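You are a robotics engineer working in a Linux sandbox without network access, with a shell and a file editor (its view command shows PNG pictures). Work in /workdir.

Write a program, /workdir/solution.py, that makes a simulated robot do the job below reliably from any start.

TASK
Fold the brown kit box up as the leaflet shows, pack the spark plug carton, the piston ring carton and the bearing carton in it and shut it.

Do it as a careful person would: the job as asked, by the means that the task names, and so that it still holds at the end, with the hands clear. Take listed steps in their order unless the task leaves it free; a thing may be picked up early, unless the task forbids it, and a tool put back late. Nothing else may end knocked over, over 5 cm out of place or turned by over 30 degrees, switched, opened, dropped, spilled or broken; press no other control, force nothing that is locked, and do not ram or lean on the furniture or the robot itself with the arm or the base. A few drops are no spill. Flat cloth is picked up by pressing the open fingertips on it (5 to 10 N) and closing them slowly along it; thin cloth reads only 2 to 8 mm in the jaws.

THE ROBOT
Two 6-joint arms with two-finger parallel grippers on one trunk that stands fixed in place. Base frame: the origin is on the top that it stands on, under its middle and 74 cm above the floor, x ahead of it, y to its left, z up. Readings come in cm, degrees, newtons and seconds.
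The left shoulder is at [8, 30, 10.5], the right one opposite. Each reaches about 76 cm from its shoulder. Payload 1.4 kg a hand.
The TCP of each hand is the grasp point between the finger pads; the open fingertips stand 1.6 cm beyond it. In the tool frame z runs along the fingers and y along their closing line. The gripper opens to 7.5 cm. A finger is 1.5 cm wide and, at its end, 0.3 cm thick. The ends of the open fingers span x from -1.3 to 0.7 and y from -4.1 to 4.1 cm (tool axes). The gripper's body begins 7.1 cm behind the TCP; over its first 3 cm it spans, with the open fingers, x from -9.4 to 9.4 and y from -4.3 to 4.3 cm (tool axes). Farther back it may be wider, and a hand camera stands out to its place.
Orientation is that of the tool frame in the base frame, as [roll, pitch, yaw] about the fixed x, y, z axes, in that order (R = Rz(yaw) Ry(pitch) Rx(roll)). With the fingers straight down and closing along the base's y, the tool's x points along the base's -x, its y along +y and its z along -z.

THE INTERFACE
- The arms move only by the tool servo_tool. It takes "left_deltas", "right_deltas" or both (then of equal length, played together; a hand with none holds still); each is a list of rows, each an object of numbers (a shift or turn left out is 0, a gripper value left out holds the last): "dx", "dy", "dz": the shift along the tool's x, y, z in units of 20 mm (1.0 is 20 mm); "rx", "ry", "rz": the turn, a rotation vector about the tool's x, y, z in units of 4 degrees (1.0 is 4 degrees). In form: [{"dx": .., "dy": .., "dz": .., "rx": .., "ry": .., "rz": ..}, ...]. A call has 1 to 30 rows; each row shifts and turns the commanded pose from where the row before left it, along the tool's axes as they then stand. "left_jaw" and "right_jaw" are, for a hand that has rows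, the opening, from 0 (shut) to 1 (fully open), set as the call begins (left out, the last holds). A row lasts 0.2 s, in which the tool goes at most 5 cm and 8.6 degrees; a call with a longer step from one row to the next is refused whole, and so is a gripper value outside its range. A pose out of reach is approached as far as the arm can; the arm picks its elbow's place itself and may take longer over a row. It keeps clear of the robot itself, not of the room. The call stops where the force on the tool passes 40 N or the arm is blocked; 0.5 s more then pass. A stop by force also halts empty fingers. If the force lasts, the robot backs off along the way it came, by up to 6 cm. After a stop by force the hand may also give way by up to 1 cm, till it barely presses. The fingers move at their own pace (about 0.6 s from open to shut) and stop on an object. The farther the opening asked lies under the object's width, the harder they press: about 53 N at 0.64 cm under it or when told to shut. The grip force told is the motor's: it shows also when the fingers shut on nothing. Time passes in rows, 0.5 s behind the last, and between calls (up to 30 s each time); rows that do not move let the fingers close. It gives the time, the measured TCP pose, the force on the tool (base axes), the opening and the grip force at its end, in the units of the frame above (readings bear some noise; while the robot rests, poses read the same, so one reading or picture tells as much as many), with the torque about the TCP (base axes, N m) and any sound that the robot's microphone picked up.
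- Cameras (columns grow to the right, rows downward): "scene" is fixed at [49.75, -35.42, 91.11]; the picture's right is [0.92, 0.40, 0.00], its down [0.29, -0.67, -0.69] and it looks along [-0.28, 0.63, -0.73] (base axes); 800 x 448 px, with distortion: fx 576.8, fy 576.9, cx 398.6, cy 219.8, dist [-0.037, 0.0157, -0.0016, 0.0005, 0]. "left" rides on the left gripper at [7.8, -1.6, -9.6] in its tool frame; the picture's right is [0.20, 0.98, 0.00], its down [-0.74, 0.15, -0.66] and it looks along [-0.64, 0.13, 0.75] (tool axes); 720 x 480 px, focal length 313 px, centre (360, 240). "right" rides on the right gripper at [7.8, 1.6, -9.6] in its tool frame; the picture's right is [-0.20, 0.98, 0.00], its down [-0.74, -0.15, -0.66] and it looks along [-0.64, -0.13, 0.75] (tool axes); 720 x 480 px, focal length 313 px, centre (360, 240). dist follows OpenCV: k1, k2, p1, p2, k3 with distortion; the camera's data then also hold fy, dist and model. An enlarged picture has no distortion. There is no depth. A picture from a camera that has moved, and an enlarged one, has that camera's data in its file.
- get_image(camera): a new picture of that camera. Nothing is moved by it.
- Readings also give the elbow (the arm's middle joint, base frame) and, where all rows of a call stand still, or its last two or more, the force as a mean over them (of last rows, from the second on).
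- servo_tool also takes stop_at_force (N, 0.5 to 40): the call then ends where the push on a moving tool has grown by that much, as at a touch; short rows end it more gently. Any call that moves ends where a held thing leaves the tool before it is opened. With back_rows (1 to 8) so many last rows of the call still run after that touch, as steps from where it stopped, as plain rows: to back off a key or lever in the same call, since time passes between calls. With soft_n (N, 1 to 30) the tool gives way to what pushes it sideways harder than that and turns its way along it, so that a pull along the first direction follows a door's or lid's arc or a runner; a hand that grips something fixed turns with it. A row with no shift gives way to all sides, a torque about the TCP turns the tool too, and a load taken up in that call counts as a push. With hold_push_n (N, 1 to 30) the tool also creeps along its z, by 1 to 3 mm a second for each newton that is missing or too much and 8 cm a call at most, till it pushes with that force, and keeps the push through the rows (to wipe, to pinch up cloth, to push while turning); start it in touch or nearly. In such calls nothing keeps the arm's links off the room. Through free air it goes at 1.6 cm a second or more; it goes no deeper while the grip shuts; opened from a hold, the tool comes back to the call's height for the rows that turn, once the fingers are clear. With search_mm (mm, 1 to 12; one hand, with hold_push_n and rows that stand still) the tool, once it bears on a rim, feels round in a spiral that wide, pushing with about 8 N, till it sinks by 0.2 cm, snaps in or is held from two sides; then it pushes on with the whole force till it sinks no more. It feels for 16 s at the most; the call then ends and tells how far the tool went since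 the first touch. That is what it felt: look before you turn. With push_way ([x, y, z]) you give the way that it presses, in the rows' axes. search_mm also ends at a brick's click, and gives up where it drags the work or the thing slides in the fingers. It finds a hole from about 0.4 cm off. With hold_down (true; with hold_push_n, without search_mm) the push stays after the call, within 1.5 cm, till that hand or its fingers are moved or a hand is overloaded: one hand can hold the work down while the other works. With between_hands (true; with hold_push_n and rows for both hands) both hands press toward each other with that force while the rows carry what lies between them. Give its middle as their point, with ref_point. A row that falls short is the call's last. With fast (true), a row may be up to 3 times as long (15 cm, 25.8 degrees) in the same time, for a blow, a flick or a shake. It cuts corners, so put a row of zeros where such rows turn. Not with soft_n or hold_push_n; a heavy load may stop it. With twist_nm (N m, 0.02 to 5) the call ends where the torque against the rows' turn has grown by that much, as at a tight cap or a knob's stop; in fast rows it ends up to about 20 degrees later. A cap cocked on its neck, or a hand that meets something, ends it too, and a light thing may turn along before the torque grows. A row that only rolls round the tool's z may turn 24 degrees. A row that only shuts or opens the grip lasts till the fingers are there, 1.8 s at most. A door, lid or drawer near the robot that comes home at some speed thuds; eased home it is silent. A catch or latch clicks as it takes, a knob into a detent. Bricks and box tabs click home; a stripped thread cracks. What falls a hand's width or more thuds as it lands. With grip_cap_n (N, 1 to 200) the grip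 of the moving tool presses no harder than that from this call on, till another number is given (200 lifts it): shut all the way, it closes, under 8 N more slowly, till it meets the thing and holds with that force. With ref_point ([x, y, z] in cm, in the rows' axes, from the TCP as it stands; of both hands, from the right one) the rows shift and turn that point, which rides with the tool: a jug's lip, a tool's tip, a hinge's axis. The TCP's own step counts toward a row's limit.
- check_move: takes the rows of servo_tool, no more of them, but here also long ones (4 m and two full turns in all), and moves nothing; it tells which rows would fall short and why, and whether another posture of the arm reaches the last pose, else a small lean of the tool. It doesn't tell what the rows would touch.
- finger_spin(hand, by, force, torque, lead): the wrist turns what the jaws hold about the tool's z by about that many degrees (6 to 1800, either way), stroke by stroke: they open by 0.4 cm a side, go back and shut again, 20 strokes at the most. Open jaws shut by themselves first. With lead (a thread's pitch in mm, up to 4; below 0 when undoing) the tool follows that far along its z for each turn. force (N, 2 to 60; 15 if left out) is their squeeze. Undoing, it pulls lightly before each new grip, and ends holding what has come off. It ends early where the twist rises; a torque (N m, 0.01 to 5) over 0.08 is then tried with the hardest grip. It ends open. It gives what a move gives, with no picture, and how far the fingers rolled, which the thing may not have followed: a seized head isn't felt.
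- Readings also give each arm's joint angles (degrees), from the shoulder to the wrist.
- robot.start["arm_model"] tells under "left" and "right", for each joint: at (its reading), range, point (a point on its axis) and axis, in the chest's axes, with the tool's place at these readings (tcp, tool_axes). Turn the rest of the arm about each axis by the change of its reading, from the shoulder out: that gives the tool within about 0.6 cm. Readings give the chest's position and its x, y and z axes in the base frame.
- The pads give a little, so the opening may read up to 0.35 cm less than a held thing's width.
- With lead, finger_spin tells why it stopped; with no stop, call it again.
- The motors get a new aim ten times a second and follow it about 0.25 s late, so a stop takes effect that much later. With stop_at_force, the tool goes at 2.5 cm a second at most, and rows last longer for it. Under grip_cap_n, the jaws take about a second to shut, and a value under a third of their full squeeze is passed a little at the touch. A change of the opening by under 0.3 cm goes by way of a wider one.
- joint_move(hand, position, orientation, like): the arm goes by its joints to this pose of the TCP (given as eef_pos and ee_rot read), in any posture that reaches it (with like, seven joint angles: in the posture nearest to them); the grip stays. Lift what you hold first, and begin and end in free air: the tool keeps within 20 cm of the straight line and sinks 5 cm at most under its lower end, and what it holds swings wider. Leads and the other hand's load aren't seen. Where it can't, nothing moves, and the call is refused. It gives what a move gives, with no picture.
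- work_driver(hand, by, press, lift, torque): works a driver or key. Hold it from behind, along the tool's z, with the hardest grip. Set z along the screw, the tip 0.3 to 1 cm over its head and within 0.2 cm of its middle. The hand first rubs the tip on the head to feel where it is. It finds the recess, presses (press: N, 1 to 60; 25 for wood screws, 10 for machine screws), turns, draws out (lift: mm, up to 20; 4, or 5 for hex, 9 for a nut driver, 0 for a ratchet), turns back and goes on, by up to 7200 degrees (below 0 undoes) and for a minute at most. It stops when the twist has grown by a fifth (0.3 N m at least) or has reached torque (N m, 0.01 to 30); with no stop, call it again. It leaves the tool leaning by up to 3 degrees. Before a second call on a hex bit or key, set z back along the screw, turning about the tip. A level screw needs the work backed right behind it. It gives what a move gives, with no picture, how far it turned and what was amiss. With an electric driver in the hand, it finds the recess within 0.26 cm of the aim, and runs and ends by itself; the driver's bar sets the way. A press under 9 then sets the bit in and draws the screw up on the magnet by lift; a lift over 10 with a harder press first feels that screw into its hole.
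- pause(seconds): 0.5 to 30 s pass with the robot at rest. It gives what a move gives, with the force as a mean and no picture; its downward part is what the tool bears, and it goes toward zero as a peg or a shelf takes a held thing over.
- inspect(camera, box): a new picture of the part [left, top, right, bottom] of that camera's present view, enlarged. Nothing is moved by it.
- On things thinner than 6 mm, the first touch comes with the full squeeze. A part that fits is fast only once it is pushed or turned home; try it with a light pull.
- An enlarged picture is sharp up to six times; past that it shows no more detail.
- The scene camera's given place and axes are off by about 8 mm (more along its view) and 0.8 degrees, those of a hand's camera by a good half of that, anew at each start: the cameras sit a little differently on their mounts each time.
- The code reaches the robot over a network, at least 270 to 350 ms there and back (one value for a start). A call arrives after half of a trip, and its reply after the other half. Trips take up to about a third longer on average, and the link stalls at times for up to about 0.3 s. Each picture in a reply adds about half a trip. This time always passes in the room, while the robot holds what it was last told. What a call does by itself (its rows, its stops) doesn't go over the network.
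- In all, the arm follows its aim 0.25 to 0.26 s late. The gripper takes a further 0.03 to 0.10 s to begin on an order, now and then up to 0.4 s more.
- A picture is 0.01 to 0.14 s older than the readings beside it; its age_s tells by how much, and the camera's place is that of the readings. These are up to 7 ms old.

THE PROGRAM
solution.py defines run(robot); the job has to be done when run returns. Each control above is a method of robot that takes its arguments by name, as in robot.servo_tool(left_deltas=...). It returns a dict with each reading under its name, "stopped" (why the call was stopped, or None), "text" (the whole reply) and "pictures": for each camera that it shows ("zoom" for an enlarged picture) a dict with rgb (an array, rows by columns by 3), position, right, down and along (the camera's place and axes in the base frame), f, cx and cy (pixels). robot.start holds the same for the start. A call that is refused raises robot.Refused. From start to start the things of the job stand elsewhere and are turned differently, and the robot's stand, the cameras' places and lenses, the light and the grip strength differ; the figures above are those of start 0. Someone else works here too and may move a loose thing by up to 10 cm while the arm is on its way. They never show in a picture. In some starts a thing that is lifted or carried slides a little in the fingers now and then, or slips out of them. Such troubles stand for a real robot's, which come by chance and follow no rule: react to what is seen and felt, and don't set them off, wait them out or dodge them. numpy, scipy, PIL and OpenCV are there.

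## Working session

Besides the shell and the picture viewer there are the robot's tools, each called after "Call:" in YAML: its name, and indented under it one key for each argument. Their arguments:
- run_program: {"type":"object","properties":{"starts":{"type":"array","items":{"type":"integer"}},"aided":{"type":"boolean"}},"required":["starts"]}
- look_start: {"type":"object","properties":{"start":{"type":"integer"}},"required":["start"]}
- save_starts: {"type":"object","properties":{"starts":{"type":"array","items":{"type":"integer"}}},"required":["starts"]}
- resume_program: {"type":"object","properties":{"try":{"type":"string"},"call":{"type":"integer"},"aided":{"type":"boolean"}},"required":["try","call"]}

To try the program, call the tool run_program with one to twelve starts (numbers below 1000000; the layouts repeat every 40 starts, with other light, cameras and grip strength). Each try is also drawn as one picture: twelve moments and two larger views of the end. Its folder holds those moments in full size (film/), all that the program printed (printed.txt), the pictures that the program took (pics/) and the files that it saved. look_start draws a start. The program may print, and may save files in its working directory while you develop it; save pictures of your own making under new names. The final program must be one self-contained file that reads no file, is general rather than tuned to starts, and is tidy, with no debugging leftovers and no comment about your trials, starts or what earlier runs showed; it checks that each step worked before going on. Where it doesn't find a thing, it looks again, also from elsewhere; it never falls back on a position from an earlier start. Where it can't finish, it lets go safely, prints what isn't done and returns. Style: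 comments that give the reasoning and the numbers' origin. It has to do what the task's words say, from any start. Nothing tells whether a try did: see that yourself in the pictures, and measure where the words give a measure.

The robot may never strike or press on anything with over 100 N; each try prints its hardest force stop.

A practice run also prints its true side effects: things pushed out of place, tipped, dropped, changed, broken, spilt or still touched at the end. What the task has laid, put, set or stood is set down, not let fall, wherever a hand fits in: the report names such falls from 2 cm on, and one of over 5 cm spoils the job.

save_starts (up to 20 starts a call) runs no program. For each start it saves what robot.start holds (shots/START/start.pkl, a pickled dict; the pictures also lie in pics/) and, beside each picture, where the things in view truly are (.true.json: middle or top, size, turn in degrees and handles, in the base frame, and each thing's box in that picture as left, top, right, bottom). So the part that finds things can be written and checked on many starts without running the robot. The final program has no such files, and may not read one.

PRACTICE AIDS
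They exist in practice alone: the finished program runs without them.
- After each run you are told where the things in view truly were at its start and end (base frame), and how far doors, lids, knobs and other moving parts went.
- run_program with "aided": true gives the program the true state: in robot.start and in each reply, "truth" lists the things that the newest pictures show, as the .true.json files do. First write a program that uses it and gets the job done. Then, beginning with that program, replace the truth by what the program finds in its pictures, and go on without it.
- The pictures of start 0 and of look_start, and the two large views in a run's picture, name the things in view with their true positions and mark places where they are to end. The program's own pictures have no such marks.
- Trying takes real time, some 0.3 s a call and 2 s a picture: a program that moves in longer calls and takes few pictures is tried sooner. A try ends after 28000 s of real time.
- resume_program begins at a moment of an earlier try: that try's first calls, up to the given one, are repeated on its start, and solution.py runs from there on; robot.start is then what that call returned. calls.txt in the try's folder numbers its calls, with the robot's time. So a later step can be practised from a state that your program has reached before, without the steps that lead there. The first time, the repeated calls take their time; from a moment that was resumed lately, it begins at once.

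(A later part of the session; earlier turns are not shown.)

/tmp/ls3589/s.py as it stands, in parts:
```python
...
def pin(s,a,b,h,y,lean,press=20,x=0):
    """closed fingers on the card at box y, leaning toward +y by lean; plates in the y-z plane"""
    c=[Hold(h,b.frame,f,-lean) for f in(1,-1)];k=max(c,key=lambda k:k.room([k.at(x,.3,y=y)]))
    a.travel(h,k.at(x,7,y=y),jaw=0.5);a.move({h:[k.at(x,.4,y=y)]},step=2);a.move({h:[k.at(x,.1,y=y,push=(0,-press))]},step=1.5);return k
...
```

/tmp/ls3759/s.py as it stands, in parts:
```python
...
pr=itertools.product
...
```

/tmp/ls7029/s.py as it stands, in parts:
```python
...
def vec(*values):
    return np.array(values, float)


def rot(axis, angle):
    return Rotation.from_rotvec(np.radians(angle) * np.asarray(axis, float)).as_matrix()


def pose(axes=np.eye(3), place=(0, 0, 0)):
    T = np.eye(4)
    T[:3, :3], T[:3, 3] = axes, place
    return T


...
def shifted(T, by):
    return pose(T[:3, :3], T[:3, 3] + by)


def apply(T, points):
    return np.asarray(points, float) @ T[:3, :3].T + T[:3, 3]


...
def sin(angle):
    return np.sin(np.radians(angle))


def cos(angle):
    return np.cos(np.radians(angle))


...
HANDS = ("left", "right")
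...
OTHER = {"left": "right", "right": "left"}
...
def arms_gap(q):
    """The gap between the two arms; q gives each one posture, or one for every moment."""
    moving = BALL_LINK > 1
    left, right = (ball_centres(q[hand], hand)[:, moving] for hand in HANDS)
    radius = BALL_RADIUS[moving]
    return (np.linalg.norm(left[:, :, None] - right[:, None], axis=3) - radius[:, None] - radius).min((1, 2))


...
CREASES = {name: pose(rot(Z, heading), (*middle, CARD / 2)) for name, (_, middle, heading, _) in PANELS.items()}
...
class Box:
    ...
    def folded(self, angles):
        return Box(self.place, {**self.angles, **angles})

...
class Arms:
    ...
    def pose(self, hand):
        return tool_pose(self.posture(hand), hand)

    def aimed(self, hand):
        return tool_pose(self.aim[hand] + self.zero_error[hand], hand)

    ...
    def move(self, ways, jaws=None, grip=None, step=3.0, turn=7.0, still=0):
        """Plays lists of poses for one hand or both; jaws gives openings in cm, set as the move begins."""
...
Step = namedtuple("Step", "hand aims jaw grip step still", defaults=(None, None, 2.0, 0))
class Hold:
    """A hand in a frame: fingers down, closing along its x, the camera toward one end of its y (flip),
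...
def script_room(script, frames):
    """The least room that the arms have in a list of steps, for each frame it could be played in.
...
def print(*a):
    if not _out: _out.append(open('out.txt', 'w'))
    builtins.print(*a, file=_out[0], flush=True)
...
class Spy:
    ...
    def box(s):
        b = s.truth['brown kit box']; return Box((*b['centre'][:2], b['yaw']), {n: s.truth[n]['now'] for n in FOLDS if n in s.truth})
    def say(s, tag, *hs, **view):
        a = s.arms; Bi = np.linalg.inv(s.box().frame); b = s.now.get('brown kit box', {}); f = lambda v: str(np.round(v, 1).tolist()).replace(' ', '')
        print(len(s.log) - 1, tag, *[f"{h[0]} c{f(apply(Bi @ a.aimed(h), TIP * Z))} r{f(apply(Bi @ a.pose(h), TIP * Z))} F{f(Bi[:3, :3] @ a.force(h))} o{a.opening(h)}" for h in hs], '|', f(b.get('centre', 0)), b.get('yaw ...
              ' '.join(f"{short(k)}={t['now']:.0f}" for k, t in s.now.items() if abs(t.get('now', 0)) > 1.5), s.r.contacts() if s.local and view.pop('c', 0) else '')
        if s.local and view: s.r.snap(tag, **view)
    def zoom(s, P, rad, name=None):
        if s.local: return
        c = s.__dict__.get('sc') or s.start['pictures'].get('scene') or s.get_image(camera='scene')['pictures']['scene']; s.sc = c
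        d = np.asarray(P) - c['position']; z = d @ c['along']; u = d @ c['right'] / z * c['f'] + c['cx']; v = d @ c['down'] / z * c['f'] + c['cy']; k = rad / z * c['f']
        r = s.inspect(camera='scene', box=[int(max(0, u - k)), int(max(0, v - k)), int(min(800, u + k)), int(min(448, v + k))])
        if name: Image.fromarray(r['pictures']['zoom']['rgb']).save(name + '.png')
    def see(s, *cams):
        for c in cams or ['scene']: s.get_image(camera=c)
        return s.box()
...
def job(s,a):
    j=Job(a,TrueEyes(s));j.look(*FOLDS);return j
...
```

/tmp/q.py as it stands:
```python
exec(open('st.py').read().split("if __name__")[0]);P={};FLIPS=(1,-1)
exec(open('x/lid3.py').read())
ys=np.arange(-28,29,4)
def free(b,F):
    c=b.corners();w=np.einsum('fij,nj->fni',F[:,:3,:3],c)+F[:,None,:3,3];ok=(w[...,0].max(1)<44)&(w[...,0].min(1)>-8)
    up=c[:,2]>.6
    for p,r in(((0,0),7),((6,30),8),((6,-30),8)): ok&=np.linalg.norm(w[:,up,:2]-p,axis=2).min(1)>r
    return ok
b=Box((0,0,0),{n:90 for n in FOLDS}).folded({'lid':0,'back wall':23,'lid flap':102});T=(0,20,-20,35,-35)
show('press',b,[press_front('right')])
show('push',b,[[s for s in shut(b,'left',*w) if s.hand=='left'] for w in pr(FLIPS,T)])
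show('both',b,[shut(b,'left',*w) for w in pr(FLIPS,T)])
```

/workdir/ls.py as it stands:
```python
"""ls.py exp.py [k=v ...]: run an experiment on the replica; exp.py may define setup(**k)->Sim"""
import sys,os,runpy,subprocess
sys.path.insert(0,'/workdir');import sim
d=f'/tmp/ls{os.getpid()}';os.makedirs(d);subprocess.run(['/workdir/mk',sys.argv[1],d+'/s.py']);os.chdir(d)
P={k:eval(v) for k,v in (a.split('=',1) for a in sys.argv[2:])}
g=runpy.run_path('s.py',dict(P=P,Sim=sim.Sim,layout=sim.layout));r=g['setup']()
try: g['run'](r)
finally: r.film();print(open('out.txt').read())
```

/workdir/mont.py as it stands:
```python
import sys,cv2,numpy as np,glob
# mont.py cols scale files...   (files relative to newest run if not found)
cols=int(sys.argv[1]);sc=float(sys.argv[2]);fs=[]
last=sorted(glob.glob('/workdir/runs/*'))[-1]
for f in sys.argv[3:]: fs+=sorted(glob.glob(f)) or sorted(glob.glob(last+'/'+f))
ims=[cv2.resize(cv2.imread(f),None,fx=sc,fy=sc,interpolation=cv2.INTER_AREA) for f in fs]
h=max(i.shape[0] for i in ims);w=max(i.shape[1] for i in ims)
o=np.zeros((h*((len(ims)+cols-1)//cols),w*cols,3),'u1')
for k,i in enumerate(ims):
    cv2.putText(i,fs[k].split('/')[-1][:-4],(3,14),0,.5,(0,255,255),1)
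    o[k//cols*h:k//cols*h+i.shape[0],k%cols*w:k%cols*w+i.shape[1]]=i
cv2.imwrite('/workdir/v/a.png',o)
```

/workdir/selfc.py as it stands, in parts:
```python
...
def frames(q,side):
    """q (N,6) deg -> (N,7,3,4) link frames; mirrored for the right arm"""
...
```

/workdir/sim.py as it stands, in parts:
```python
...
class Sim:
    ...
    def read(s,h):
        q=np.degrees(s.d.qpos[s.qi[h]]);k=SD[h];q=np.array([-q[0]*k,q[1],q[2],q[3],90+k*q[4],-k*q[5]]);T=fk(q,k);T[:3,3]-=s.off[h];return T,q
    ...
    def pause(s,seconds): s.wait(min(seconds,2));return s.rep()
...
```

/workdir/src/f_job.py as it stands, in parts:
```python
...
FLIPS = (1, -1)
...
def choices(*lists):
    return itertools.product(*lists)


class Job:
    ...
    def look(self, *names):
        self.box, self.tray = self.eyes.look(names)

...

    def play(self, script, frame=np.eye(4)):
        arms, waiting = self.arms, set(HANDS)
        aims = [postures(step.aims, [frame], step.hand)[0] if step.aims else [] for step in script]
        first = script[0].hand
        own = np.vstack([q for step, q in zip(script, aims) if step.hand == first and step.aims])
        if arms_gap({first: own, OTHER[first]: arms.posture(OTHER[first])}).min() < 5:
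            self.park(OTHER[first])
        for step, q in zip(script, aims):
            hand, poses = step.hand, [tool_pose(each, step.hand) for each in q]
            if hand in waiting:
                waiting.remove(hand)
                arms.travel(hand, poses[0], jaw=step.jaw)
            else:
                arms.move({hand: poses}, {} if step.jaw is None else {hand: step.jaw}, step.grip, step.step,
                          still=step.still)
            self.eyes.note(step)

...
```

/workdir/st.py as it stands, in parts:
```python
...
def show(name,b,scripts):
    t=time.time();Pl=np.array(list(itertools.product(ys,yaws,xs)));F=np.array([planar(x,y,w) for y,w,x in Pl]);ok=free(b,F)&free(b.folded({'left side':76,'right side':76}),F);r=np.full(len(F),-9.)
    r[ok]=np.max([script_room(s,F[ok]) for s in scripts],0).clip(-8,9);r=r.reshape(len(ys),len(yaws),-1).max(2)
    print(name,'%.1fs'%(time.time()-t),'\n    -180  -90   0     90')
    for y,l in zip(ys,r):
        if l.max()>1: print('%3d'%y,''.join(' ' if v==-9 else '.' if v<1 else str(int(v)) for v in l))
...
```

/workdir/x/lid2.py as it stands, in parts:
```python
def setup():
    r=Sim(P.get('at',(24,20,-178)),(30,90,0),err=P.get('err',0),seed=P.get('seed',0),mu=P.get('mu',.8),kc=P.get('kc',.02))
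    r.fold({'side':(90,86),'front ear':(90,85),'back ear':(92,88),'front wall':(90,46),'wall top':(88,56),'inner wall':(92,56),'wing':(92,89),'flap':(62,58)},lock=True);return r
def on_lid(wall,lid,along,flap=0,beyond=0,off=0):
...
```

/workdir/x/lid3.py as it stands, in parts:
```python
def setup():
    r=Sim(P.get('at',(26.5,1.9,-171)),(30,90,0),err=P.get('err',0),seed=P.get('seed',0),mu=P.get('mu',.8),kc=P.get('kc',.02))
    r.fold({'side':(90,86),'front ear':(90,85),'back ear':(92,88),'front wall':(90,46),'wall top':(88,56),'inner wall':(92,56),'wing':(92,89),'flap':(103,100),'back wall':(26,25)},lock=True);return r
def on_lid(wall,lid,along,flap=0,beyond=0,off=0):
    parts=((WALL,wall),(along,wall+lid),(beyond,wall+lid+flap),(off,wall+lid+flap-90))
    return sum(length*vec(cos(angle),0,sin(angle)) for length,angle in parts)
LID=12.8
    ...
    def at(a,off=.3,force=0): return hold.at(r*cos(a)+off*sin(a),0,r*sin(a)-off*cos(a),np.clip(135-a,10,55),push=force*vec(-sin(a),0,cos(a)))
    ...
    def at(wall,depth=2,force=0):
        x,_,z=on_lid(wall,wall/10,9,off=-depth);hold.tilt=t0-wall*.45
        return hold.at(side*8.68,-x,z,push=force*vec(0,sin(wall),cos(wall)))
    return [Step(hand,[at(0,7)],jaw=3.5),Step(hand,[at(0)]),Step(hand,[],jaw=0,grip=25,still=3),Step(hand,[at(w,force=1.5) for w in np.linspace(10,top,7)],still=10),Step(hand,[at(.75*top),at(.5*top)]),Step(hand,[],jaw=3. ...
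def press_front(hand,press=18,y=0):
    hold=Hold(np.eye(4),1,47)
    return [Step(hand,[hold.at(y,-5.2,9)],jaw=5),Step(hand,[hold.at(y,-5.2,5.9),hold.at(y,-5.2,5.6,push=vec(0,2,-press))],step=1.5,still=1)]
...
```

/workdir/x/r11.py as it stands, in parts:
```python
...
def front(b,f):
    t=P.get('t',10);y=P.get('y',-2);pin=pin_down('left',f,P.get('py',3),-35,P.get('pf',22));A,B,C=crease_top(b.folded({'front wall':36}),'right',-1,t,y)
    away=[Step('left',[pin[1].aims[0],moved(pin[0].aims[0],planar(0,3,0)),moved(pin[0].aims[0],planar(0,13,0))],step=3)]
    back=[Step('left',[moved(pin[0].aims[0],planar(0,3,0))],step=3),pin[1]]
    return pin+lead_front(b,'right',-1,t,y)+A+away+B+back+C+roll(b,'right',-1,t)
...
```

Call:
resume_program:
  try: "044_start15"
  call: 543
  aided: true

```text
start 15: the program ran to its end; ended at 1197 s after 26 calls; force stops 0; side effects: kit tray was pushed out of place; kit box lid is still touched; picture: runs/045_start15/film.png
truly, at the start (base frame, cm): brown kit box middle [27.0, -10.2, 0.2], turned 138.0 degrees; spark plug carton middle [29.8, 34.4, 1.5], turned 13.0 degrees; brown kit box inside top [26.8, -10.3, 0.3], turned 138.0 degrees; piston ring carton middle [31.6, 26.9, 1.3], turned 13.0 degrees; bearing carton middle [33.6, 18.7, 1.4], turned 13.0 degrees; spares tray middle [31.7, 26.5, 0.5], turned 13.0 degrees; brown kit box left back ear middle [29.3, -25.2, 0.2], turned to 0.0 degrees (shut 90.0, open 0.0); brown kit box left side middle [35.7, -18.2, 0.2], turned to -0.0 degrees (shut 90.0, open 0.0); brown kit box left lid wing middle [22.1, -31.4, 0.2], turned to 0.0 degrees (shut 90.0, open 0.0); brown kit box left front ear middle [42.1, -11.1, 0.2], turned to -0.0 degrees (shut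 90.0, open 0.0); brown kit box back wall middle [20.5, -17.3, 0.2], turned to -0.0 degrees (shut 90.0, open 0.0); brown kit box lid middle [14.4, -24.0, 0.2], turned to 0.0 degrees (shut 90.0, open 0.0); brown kit box front wall middle [33.4, -3.1, 0.2], turned to -0.0 degrees (shut 90.0, open 0.0); brown kit box inner wall middle [37.4, 1.3, 0.2], turned to 0.0 degrees (shut 90.0, open 0.0); brown kit box right front ear middle [24.6, 4.7, 0.2], turned to -0.0 degrees (shut 90.0, open 0.0); brown kit box wall top middle [35.4, -0.9, 0.2], turned to -0.0 degrees (shut 90.0, open 0.0)
truly, at the end (base frame, cm): spark plug carton middle [26.0, 55.6, 1.5], turned 18.0 degrees; piston ring carton middle [28.4, 48.2, 1.3], turned 18.0 degrees; bearing carton middle [30.9, 40.2, 1.4], turned 18.0 degrees; brown kit box lid flap middle [30.8, 11.0, 7.7], turned to 97.0 degrees (shut 90.0, open 0.0); brown kit box lid middle [30.9, 4.5, 7.7], turned to 69.2 degrees (shut 90.0, open 0.0); brown kit box wall top middle [30.8, 11.9, 5.4], turned to 94.9 degrees (shut 90.0, open 0.0); brown kit box front wall middle [30.8, 12.3, 2.8], turned to 89.5 degrees (shut 90.0, open 0.0); brown kit box inner wall middle [30.8, 11.5, 2.8], turned to 84.3 degrees (shut 90.0, open 0.0); brown kit box right lid wing middle [22.2, 5.3, 5.9], turned to 91.5 degrees (shut 90.0, open 0.0); brown kit box left lid wing middle [39.6, 5.6, 5.9], turned to 89.9 degrees (shut 90.0, open 0.0); brown kit box back wall middle [31.0, -1.6, 2.8], turned to 90.5 degrees (shut 90.0, open 0.0); brown kit box right side middle [21.8, 5.2, 2.8], turned to 91.4 degrees (shut 90.0, open 0.0); brown kit box left side middle [40.0, 5.4, 2.8], turned to 91.4 degrees (shut 90.0, open 0.0); spares tray middle [28.5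, 47.9, 0.5], turned 18.0 degrees
truly, parts that move: brown kit box left back ear turns from 90 (shut) to 0 (open) degrees: 0 at the start, 0 to 166.9 on the way, 97.5 at the end; brown kit box left side turns from 90 (shut) to 0 (open) degrees: -0 at the start, -0 to 91.5 on the way, 91.4 at the end; brown kit box left lid wing turns from 90 (shut) to 0 (open) degrees: 0 at the start, 0 to 93 on the way, 89.9 at the end; brown kit box left front ear turns from 90 (shut) to 0 (open) degrees: -0 at the start, -0 to 89.9 on the way, 89.9 at the end; brown kit box back wall turns from 90 (shut) to 0 (open) degrees: -0 at the start, -0.6 to 90.7 on the way, 90.5 at the end; brown kit box lid turns from 90 (shut) to 0 (open) degrees: 0 at the start, -2.3 to 69.2 on the way, 69.2 at the end; brown kit box front wall turns from 90 (shut) to 0 (open) degrees: -0 at the start, -0 to 90.5 on the way, 89.5 at the end; brown kit box inner wall turns from 90 (shut) to 0 (open) degrees: 0 at the start, 0 to 99.5 on the way, 84.3 at the end
```

```bash
cd /workdir && ./pr | ./fl2; cp $(ls runs/045_start15/pics/*zoom*.png | tail -1) v/a.png
```

```text
3 look | [27.2,0.7,0.2] -170.0 lf=102 bw=23 
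goal [ 32. 5. -180.] [2.95] here -4.7
10 look | [30.6,4.5,0.2] -179.0 lf=102 bw=23 
14 step r c[-0.6,27.7,6.1] r[-0.6,27.7,6.1] F[0.3,-0.5,0.7] o0.0 | [30.6,4.5,0.2] -179.0 lf=102 
16 step r c[-0.3,5.9,14.7] r[-0.3,6.0,14.9] F[2.5,1.2,0.1] o0.0 | [30.6,4.5,0.2] -179.0 lid=8 lf=102 bw=91 
18 step r c[-0.2,-0.4,10.5] r[-0.2,-0.5,11.1] F[0.9,2.7,1.2] o0.0 | [30.6,4.5,0.2] -179.0 lid=56 lf=102 bw=91 
21 step r c[-0.2,-0.7,8.8] r[-0.2,-1.2,9.6] F[-0.3,0.2,1.7] o0.0 | [30.6,4.5,0.2] -179.0 lf=97 lid=66 bw=91 
23 step r c[0.0,-0.8,7.1] r[-0.2,-1.4,9.1] F[1.8,3.1,5.9] o0.0 | [30.7,4.7,0.2] -179.0 lf=97 lid=69 bw=91 
25 step r c[1.9,2.1,1.1] r[-0.1,-1.4,8.3] F[3.2,7.1,22.4] o0.0 | [30.7,4.7,0.2] -179.0 lf=97 lid=69 bw=91 
 ! 26 [stopped in row 11 (R hand): the arm was blocked (hand on something outside); the commanded pose is now the measured one]
TROUBLE stopped in row 11 (R hand): the arm was blocked (hand on something outside); the commanded pose is now the measured one
clock 1197.0
ls: cannot access 'runs/045_start15/pics/*zoom*.png': No such file or directory
cp: missing destination file operand after 'v/a.png'
Try 'cp --help' for more information.
```

```bash
cd /workdir && cat > x/r13.py <<'E'
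def exp(s,a):
    j=job(s,a);R=j.box.frame[:3,:3]
    def rel(h,*d,still=0): a.move({h:[shifted(a.aimed(h),R@vec(*d))]},step=.8,still=still);s.see('left');s.say('rel',h)
    rel('left',0,2.6,-.6)
    rel('left',0,-1.5,0)
    rel('left',0,-2,.5)
    rel('right',0,0,-1.5)
    rel('right',0,0,-1.5)
    rel('right',0,0,-1,still=10)
    rel('right',0,0,3.5)
    rel('right',0,0,6)
    s.pause(seconds=5);j.look();s.zoom(apply(j.box.frame,(0,0,4)),16)
E
./mk x/r13.py
```

```text
(no output)
```

Call:
resume_program:
  try: "045_start15"
  call: 566
  aided: true

```text
start 15: the program ran to its end; ended at 1217 s after 23 calls; force stops 0; side effects: kit tray was pushed out of place; kit box lid is still touched; picture: runs/046_start15/film.png
truly, at the start (base frame, cm): brown kit box middle [27.0, -10.2, 0.2], turned 138.0 degrees; spark plug carton middle [29.8, 34.4, 1.5], turned 13.0 degrees; brown kit box inside top [26.8, -10.3, 0.3], turned 138.0 degrees; piston ring carton middle [31.6, 26.9, 1.3], turned 13.0 degrees; bearing carton middle [33.6, 18.7, 1.4], turned 13.0 degrees; spares tray middle [31.7, 26.5, 0.5], turned 13.0 degrees; brown kit box left back ear middle [29.3, -25.2, 0.2], turned to 0.0 degrees (shut 90.0, open 0.0); brown kit box left side middle [35.7, -18.2, 0.2], turned to -0.0 degrees (shut 90.0, open 0.0); brown kit box left lid wing middle [22.1, -31.4, 0.2], turned to 0.0 degrees (shut 90.0, open 0.0); brown kit box left front ear middle [42.1, -11.1, 0.2], turned to -0.0 degrees (shut 90.0, open 0.0); brown kit box back wall middle [20.5, -17.3, 0.2], turned to -0.0 degrees (shut 90.0, open 0.0); brown kit box lid middle [14.4, -24.0, 0.2], turned to 0.0 degrees (shut 90.0, open 0.0); brown kit box front wall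 middle [33.4, -3.1, 0.2], turned to -0.0 degrees (shut 90.0, open 0.0); brown kit box inner wall middle [37.4, 1.3, 0.2], turned to 0.0 degrees (shut 90.0, open 0.0); brown kit box right front ear middle [24.6, 4.7, 0.2], turned to -0.0 degrees (shut 90.0, open 0.0); brown kit box wall top middle [35.4, -0.9, 0.2], turned to -0.0 degrees (shut 90.0, open 0.0)
truly, at the end (base frame, cm): brown kit box middle [31.5, 11.8, 0.2], turned 178.0 degrees; spark plug carton middle [26.0, 55.6, 1.5], turned 18.0 degrees; brown kit box inside top [31.5, 11.6, 0.3], turned 178.0 degrees; piston ring carton middle [28.4, 48.2, 1.3], turned 18.0 degrees; bearing carton middle [30.9, 40.2, 1.4], turned 18.0 degrees; brown kit box lid middle [31.3, 5.4, 10.8], turned to 49.5 degrees (shut 90.0, open 0.0); brown kit box lid flap middle [31.5, 10.1, 15.6], turned to 91.3 degrees (shut 90.0, open 0.0); brown kit box wall top middle [31.8, 18.4, 5.4], turned to 93.7 degrees (shut 90.0, open 0.0); brown kit box inner wall middle [31.8, 18.0, 2.8], turned to 85.5 degrees (shut 90.0, open 0.0); brown kit box front wall middle [31.8, 18.7, 2.8], turned to 89.5 degrees (shut 90.0, open 0.0); brown kit box right lid wing middle [22.7, 7.7, 10.2], turned to 91.4 degrees (shut 90.0, open 0.0); brown kit box right side middle [22.5, 12.1, 2.8], turned to 91.4 degrees (shut 90.0, open 0.0); brown kit box left lid wing middle [40.1, 7.1, 10.2], turned to 89.9 degrees (shut 90.0, open 0.0); brown kit box back wall middle [31.3, 3.8, 2.6], turned to 65.6 degrees (shut 90.0, open 0.0); brown kit box left side middle [40.6, 11.5, 2.8], turned to 91.4 degrees (shut 90.0, open 0.0); brown kit box right back ear middle [25.2, 5.5, 2.7], turned to 91.0 degrees (shut 90.0, open 0.0)
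truly, parts that move: brown kit box left back ear turns from 90 (shut) to 0 (open) degrees: 0 at the start, 0 to 97.6 on the way, 97.5 at the end; brown kit box left side turns from 90 (shut) to 0 (open) degrees: -0 at the start, -0 to 91.5 on the way, 91.4 at the end; brown kit box left lid wing turns from 90 (shut) to 0 (open) degrees: 0 at the start, 0 to 90 on the way, 89.9 at the end; brown kit box left front ear turns from 90 (shut) to 0 (open) degrees: -0 at the start, -0 to 90 on the way, 89.6 at the end; brown kit box back wall turns from 90 (shut) to 0 (open) degrees: -0 at the start, -0 to 90.7 on the way, 65.6 at the end; brown kit box lid turns from 90 (shut) to 0 (open) degrees: 0 at the start, -0.9 to 74.4 on the way, 49.5 at the end; brown kit box front wall turns from 90 (shut) to 0 (open) degrees: -0 at the start, -0 to 90.5 on the way, 89.5 at the end; brown kit box inner wall turns from 90 (shut) to 0 (open) degrees: 0 at the start, 0 to 95.1 on the way, 85.5 at the end
```

```bash
cd /workdir && ./pr | ./fl2; python3 mont.py 3 .6 $(ls runs/046_start15/pics/*left*.png | sed -n '1p;2p;4p;6p;8p') $(ls runs/046_start15/pics/*zoom*.png | tail -1)
```

```text
3 look | 0 None lf=97 lid=69 bw=91 
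5 rel l c[0.0,-5.0,7.0] r[-0.1,-5.8,7.3] F[-0.4,-10.5,4.9] o5.02 | 0 None lf=92 lid=74 bw=86 
7 rel l c[0.0,-6.5,7.0] r[0.0,-6.6,7.1] F[1.7,0.5,-0.3] o5.0 | 0 None lf=95 lid=71 bw=89 
9 rel l c[0.0,-8.5,7.5] r[-0.0,-8.5,7.6] F[1.1,0.8,-0.4] o5.0 | 0 None lid=70 lf=96 bw=90 
11 rel r c[-0.2,-1.4,7.6] r[-1.1,-2.7,9.0] F[0.6,2.4,10.6] o0.0 | 0 None lf=97 lid=69 bw=90 
13 rel r c[-0.2,-1.4,6.1] r[-1.5,-3.4,8.9] F[3.2,4.2,14.1] o0.0 | 0 None lf=97 lid=69 bw=90 
15 rel r c[-0.2,-1.4,5.1] r[-1.6,-3.5,8.9] F[3.0,6.1,16.8] o0.0 | 0 None lf=97 lid=69 bw=90 
17 rel r c[-0.2,-1.4,8.6] r[-0.7,-1.9,8.7] F[0.9,2.3,2.2] o0.0 | 0 None lf=91 lid=74 bw=86 
19 rel r c[0.4,5.7,14.6] r[0.6,6.2,12.9] F[0.8,2.4,-0.5] o0.0 | [31.5,11.8,0.2] 178.0 lid=50 lf=91 bw=66 
21 look | [31.5,11.8,0.2] 178.0 lf=91 lid=50 bw=66 
clock 1215.5
```

View /workdir/v/a.png

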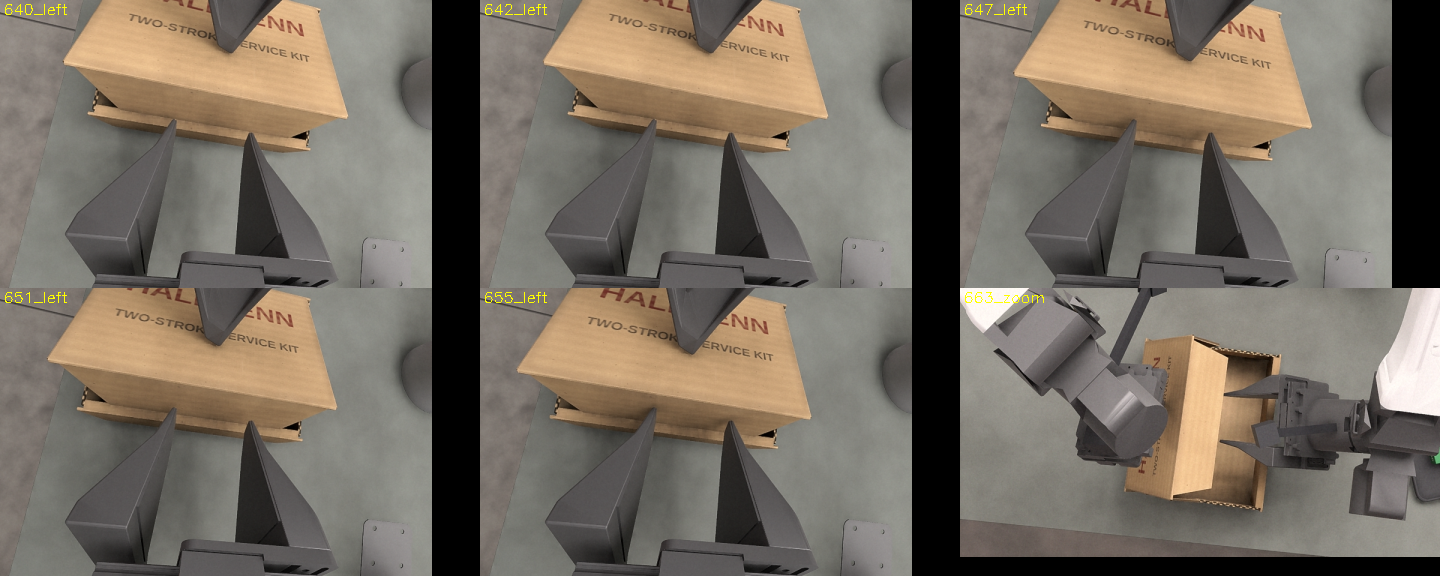

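```bash
cd /workdir && cat > x/r13.py <<'E'
def exp(s,a):
    j=job(s,a);R=rot(Z,-179)
    def rel(h,*d,still=0): a.move({h:[shifted(a.aimed(h),R@vec(*d))]},step=.8,still=still);s.see('left');s.say('rel',h)
    rel('left',0,3,-.9)
    rel('right',0,0,-1.8)
    rel('left',0,-1.5,0)
    rel('left',0,-2,.8)
    rel('right',0,-.5,-1.5)
    rel('right',0,-.5,-1)
    rel('right',0,0,-1,still=10)
    rel('right',0,0,3)
    rel('right',0,0,6)
    s.pause(seconds=5);j.look();s.zoom((30,5,4),16)
E
./mk x/r13.py
```

```text
(no output)
```

Call:
resume_program:
  try: "045_start15"
  call: 564
  aided: true

```text
start 15: the program ran to its end; ended at 1217 s after 25 calls; force stops 0; side effects: kit tray was pushed out of place; kit box lid is still touched; picture: runs/047_start15/film.png
truly, at the start (base frame, cm): brown kit box middle [27.0, -10.2, 0.2], turned 138.0 degrees; spark plug carton middle [29.8, 34.4, 1.5], turned 13.0 degrees; brown kit box inside top [26.8, -10.3, 0.3], turned 138.0 degrees; piston ring carton middle [31.6, 26.9, 1.3], turned 13.0 degrees; bearing carton middle [33.6, 18.7, 1.4], turned 13.0 degrees; spares tray middle [31.7, 26.5, 0.5], turned 13.0 degrees; brown kit box left back ear middle [29.3, -25.2, 0.2], turned to 0.0 degrees (shut 90.0, open 0.0); brown kit box left side middle [35.7, -18.2, 0.2], turned to -0.0 degrees (shut 90.0, open 0.0); brown kit box left lid wing middle [22.1, -31.4, 0.2], turned to 0.0 degrees (shut 90.0, open 0.0); brown kit box left front ear middle [42.1, -11.1, 0.2], turned to -0.0 degrees (shut 90.0, open 0.0); brown kit box back wall middle [20.5, -17.3, 0.2], turned to -0.0 degrees (shut 90.0, open 0.0); brown kit box lid middle [14.4, -24.0, 0.2], turned to 0.0 degrees (shut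 90.0, open 0.0); brown kit box front wall middle [33.4, -3.1, 0.2], turned to -0.0 degrees (shut 90.0, open 0.0); brown kit box inner wall middle [37.4, 1.3, 0.2], turned to 0.0 degrees (shut 90.0, open 0.0); brown kit box right front ear middle [24.6, 4.7, 0.2], turned to -0.0 degrees (shut 90.0, open 0.0); brown kit box wall top middle [35.4, -0.9, 0.2], turned to -0.0 degrees (shut 90.0, open 0.0)
truly, at the end (base frame, cm): brown kit box middle [30.6, 5.2, 0.2], turned -178.0 degrees; spark plug carton middle [26.0, 55.6, 1.5], turned 18.0 degrees; piston ring carton middle [28.4, 48.2, 1.3], turned 18.0 degrees; bearing carton middle [30.9, 40.2, 1.4], turned 18.0 degrees; brown kit box wall top middle [30.5, 11.8, 5.4], turned to 93.4 degrees (shut 90.0, open 0.0); brown kit box lid flap middle [30.5, 9.2, 10.3], turned to 101.4 degrees (shut 90.0, open 0.0); brown kit box lid middle [30.7, 3.0, 8.9], turned to 63.6 degrees (shut 90.0, open 0.0); brown kit box front wall middle [30.4, 12.1, 2.8], turned to 89.5 degrees (shut 90.0, open 0.0); brown kit box inner wall middle [30.5, 11.4, 2.8], turned to 85.9 degrees (shut 90.0, open 0.0); brown kit box right lid wing middle [22.0, 4.1, 7.4], turned to 91.5 degrees (shut 90.0, open 0.0); brown kit box left lid wing middle [39.4, 4.6, 7.4], turned to 89.9 degrees (shut 90.0, open 0.0); brown kit box back wall middle [30.8, -2.1, 2.8], turned to 83.5 degrees (shut 90.0, open 0.0); brown kit box right side middle [21.6, 4.9, 2.8], turned to 91.4 degrees (shut 90.0, open 0.0); brown kit box left side middle [39.7, 5.4, 2.8], turned to 91.4 degrees (shut 90.0, open 0.0); spares tray middle [28.5, 47.9, 0.5], turned 18.0 degrees
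truly, parts that move: brown kit box left back ear turns from 90 (shut) to 0 (open) degrees: 0 at the start, 0 to 97.6 on the way, 97.5 at the end; brown kit box left side turns from 90 (shut) to 0 (open) degrees: -0 at the start, -0 to 91.5 on the way, 91.4 at the end; brown kit box left lid wing turns from 90 (shut) to 0 (open) degrees: 0 at the start, 0 to 89.9 on the way, 89.9 at the end; brown kit box left front ear turns from 90 (shut) to 0 (open) degrees: -0 at the start, -0 to 90 on the way, 89.6 at the end; brown kit box back wall turns from 90 (shut) to 0 (open) degrees: -0 at the start, -0 to 90.7 on the way, 83.5 at the end; brown kit box lid turns from 90 (shut) to 0 (open) degrees: 0 at the start, -0.9 to 92.9 on the way, 63.6 at the end; brown kit box front wall turns from 90 (shut) to 0 (open) degrees: -0 at the start, -0 to 90.5 on the way, 89.5 at the end; brown kit box inner wall turns from 90 (shut) to 0 (open) degrees: 0 at the start, 0 to 95.1 on the way, 85.9 at the end
```

```bash
cd /workdir && ./pr | ./fl2; python3 mont.py 3 .5 $(ls runs/047_start15/pics/*left*.png | sed -n '2p;3p;6p;8p;10p') $(ls runs/047_start15/pics/*zoom*.png | tail -1)
```

```text
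3 look | [30.6,4.5,0.2] -179.0 lf=97 lid=66 bw=91 
5 rel l c[-0.1,-4.9,6.7] r[-0.2,-5.1,6.7] F[-0.2,-1.3,0.7] o5.0 | [30.6,4.4,0.2] -179.0 lf=124 lid=66 bw=90 
7 rel r c[-0.2,-2.0,7.8] r[-0.2,-1.9,7.7] F[0.3,1.6,4.2] o0.0 | [30.7,3.7,0.2] -178.0 lf=128 lid=79 bw=90 
9 rel l c[-0.1,-7.1,6.7] r[-0.1,-7.2,6.8] F[0.4,0.2,0.3] o5.0 | [30.7,3.7,0.2] -178.0 lid=80 lf=102 bw=90 
11 rel l c[-0.1,-9.1,7.5] r[-0.2,-9.1,7.6] F[-0.4,0.5,-0.4] o5.0 | 0 None lid=80 lf=102 bw=90 
13 rel r c[-0.2,-2.5,6.3] r[-0.2,-2.2,5.5] F[-0.5,1.8,1.3] o0.0 | 0 None lid=93 lf=101 bw=91 
15 rel r c[-0.2,-3.0,5.3] r[-0.4,-2.9,5.4] F[-0.0,1.9,4.7] o0.0 | 0 None lid=93 lf=102 bw=91 
17 rel r c[-0.2,-3.0,4.3] r[-0.8,-3.5,5.4] F[0.6,2.2,7.7] o0.0 | 0 None lid=93 lf=102 bw=91 
19 rel r c[-0.1,-2.2,7.3] r[-0.1,-2.0,6.4] F[1.1,1.5,-0.3] o0.0 | [30.8,4.5,0.2] -178.0 lid=90 lf=101 bw=88 
21 rel r c[-0.2,-1.5,13.3] r[-0.0,-1.0,11.8] F[0.6,0.3,-1.6] o0.0 | [30.6,5.2,0.2] -178.0 lf=101 lid=64 bw=84 
23 look | [30.6,5.2,0.2] -178.0 lf=101 lid=64 bw=84 
clock 1215.4
```

View /workdir/v/a.png

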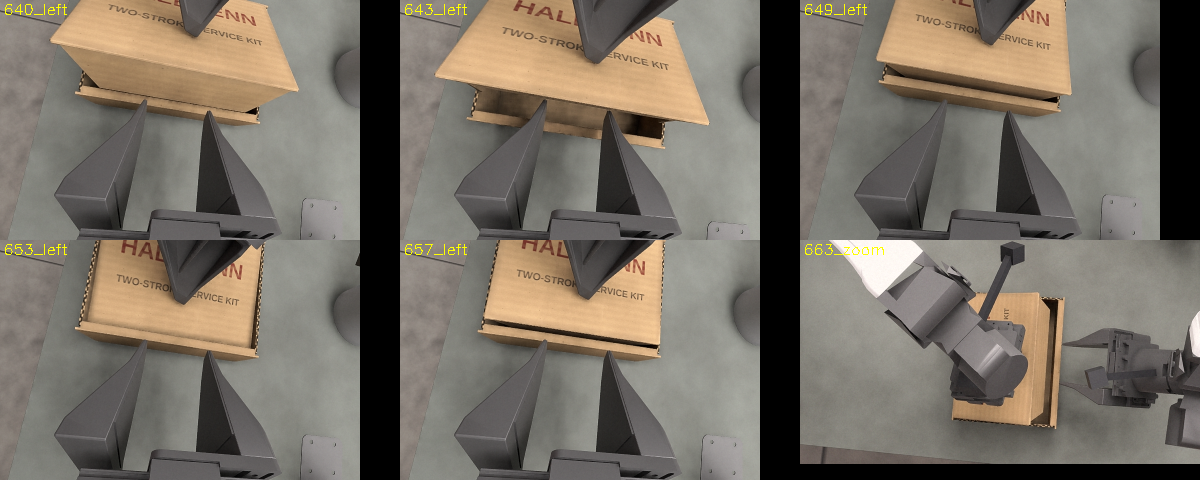

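```bash
cd /workdir
python3 - <<'E'
s=open('x/lid3.py').read()
a=s.index('def press_front');
s=s[:a]+'''def press_front(hand,flip,tilt,press=14):
    hold=Hold(pose(rot(Z,90)),flip,tilt);L=P.get('fl',-60)
    return [Step(hand,[hold.at(-5.2,0,9,L)],jaw=0),Step(hand,[hold.at(-5.2,0,6,L),hold.at(-5.2,0,5.7,L,push=vec(2,0,-press))],step=1.5,still=1),
        Step(hand,[hold.at(-5.2,0,6.2,L),hold.at(-11,0,7.5,L)])]
S=P.get('s',9.5)
def push_lid(hold,wall,lid,along=S,off=.3,force=2,drag=0):
    t=wall+lid
    return hold.at(*on_lid(wall,lid,along,off=off),np.clip(170-t,25,66),push=force*vec(-sin(t),0,cos(t))-drag*X)
def raise_lid(box,hand,flip,tilt,flip2,tilt2):
    hold=Hold(CREASES['back wall'],flip,tilt);pin=press_front(OTHER[hand],flip2,tilt2)
    b,l=(box.angles[n] for n in('back wall','lid'));at=lambda *a,**k:push_lid(hold,*a,**k)
    return pin[:2]+[
        Step(hand,[at(b,l,16,2.5,0)],jaw=0),
        Step(hand,[at(b,l,11,off=2,force=0)]+[at(w,l+(w-b)/8,11-(11-S)*(w-b)/(90-b)) for w in np.linspace(b,90,5)]+[at(91,20),at(91,32),at(91,42)]),
        pin[2],Step(hand,[at(90,55),at(90,P.get('l1',65))],step=1,still=1)]
def tuck(box,hand,flip,tilt,flip2,tilt2):
    hold=Hold(CREASES['back wall'],flip,tilt);front=Hold(pose(rot(Z,90)),flip2,tilt2);other=OTHER[hand];w=P.get('w',3.8);L=P.get('fl',-60);rho=P.get('rho',2.7)
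    b,l,f=(box.angles[n] for n in('back wall','lid','lid flap'));at=lambda *a,**k:push_lid(hold,*a,**k)
    def wipe(flap,off=.3,force=0): return front.at(*(on_lid(b,l,LID,flap,rho,off)+vec(6.9,0,.15)),L,w/2,force*vec(1,0,P.get('up',0)))
    return [Step(other,[wipe(f,1.5)],jaw=w),Step(other,[wipe(f),wipe(80,force=3)],step=1),Step(other,[wipe(98,force=6),wipe(102,P.get('ov',-.5),force=7)],step=1),
        Step(hand,[at(88,78,force=9)],step=1),Step(other,[front.at(-9,0,8,L,w/2)]),
        Step(hand,[at(90,92,force=8)],step=1,still=14),
        Step(hand,[at(90,90,off=1,force=0),at(90,90,off=8,force=0)])]
def exp(s,a):
    j=job(s,a);j.eyes.verbose=s.local;j.eyes.view=dict(az=-6,el=10,at=(0,-1,8),dist=45,c=1)
    T=(0,20,-20,35,-35);L=P.get('L','left');pk=[]
    b=j.box.at((0,0,0));W=list(choices(FLIPS,T[:3],FLIPS,T[:3]));ops=[raise_lid(b,L,*w)+tuck(b.folded({'back wall':90,'lid':65}),L,*w) for w in W]
    rooms=[min(2.5,script_room(o,[j.box.frame])[0]) for o in ops];w=W[np.argmax(rooms)];print(w,max(rooms))
    j.play(raise_lid(b,L,*w),j.box.frame);j.look();j.play(tuck(j.box.at((0,0,0)),L,*w),j.box.frame,());s.pause(seconds=3);j.look()
    print('RES',*['%.0f'%j.box.angles[n] for n in('back wall','lid','lid flap')],'pk%.0f'%s.r.peak[s.r.H.index('lid flap')]);del s.r.frames[:1]
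'''
s=s.replace("P.get('at',(26.5,1.9,-171))","P.get('at',(26,-6,-10))").replace("'flap':(103,100)","'flap':(62,58)").replace(";return r\n",";r.m.body('base').mass+=P.get('m',.1);return r\n",1)
open('x/lid4.py','w').write(s)
s=open('src/f_job.py').read()
s=s.replace("def play(self, script, frame=np.eye(4)):\n        arms, waiting = self.arms, set(HANDS)","def play(self, script, frame=np.eye(4), away=HANDS):\n        arms, waiting = self.arms, set(away)").replace("        if arms_gap({first: own","        if away and arms_gap({first: own")
open('src/f_job.py','w').write(s)
E
python3 ls.py x/lid4.py | ./fl2 | cut -c1-220
sed -i "s/lid3/lid4/; /^show/d" /tmp/q.py; cat >> /tmp/q.py <<'E'
show('both',b,[raise_lid(b,'left',*w)+tuck(b.folded({'back wall':90,'lid':65,'lid flap':60}),'left',*w) for w in pr(FLIPS,T[:3],FLIPS,T[:3])])
E
python3 /tmp/q.py
```

```text
1 look | [26.0,-6.0,0.1] -10 bw=22 lf=60 
(1, -20, 1, 20) 2.0259326205562083
2 r r[-0.7,-5.5,9.1] F[5.6,-3.1,0.3] o-0.02 | [26.0,-6.0,0.1] -10 lf=60 bw=22 {}
3 r r[-0.8,-5.6,5.8] F[2.9,-4.6,18.3] o-0.02 | [26.0,-6.0,0.1] -10 lf=60 bw=22 {R f-1/wall top: 15.3}
4 l r[0.3,27.7,6.0] F[1.3,1.4,2.3] o-0.02 | [26.0,-6.0,0.1] -10 lf=60 bw=22 {R f-1/wall top: 16.3}
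5 l r[0.2,0.1,13.1] F[-3.7,4.7,-0.9] o-0.02 | [26.0,-6.0,0.1] -10 lf=60 lid=43 bw=90 {back wall/L back ear: 0.9, back wall/R back ear: 0.9, R f-1/wall top: 15.0, L f-1/lid: 2.3}
6 r r[-0.4,-11.1,7.4] F[-6.6,5.2,-0.9] o-0.02 | [26.0,-6.0,0.1] -10 lf=60 lid=43 bw=90 {back wall/L back ear: 0.7, back wall/R back ear: 0.7, L f-1/lid: 2.1}
7 l r[0.2,-1.9,10.7] F[1.4,-0.3,6.2] o-0.02 | [26.2,-6.6,0.1] -10 lf=60 lid=61 bw=90 {back wall/L back ear: 0.4, back wall/R back ear: 0.4, L f-1/lid: 2.3}
8 look | [26.2,-6.6,0.1] -10 lid=61 bw=90 lf=60 
9 r r[-0.6,-8.6,10.0] F[-0.7,-2.6,-2.0] o3.8 | [26.2,-6.6,0.1] -10 lf=60 lid=61 bw=90 {L f-1/lid: 2.2}
10 r r[-0.7,-7.3,8.5] F[1.3,-4.7,3.9] o3.8 | [26.2,-6.6,0.1] -10 lf=63 lid=66 bw=87 {L f-1/lid: 2.2, lid flap/R f1: 1.0}
11 r r[-0.6,-6.6,7.7] F[3.0,-8.1,2.6] o3.78 | [26.4,-5.5,0.1] -9 lf=74 lid=73 bw=83 {L back ear/L lid wing: 0.6, R back ear/R lid wing: 0.6, L f1/lid: 2.9, L f-1/lid: 1.8, lid flap/R f1: 3.4}
12 l r[0.2,-2.6,8.0] F[1.4,2.9,12.7] o-0.02 | [26.4,-5.5,0.1] -9 lf=52 lid=82 bw=86 {L back ear/L lid wing: 0.9, R back ear/R lid wing: 0.8, L f1/lid: 9.6, lid flap/R f-1: 6.0}
13 r r[-0.7,-11.2,6.3] F[-6.2,4.7,-0.6] o3.8 | [26.4,-5.5,0.1] -9 lf=42 lid=86 bw=89 {lid flap/wall top: 2.3, L f1/lid: 5.2}
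14 l r[0.2,-3.2,6.2] F[0.5,2.2,15.1] o-0.02 | [26.4,-5.5,0.1] -9 lf=6 lid=88 bw=90 {back wall/L back ear: 2.2, back wall/R back ear: 2.2, lid flap/wall top: 7.1, L f1/lid: 11.8}
15 l r[0.4,-3.1,14.2] F[-0.1,2.2,-3.1] o-0.02 | [26.6,-6.3,0.1] -9 lf=26 lid=78 bw=87 {lid flap/R f1: 0.7}
17 look | [26.6,-6.3,0.1] -9 lid=78 bw=87 lf=26 
RES 87 78 26 pk113
clock 32.279999999993485

both 4.2s 
    -180  -90   0     90
-16 ..... ......21....  .  .
-12 ...........122..... .. .
 -8 ...........131........ .
 -4 ...........331..........
  0 ...........13...........
  4 ............3...........
```

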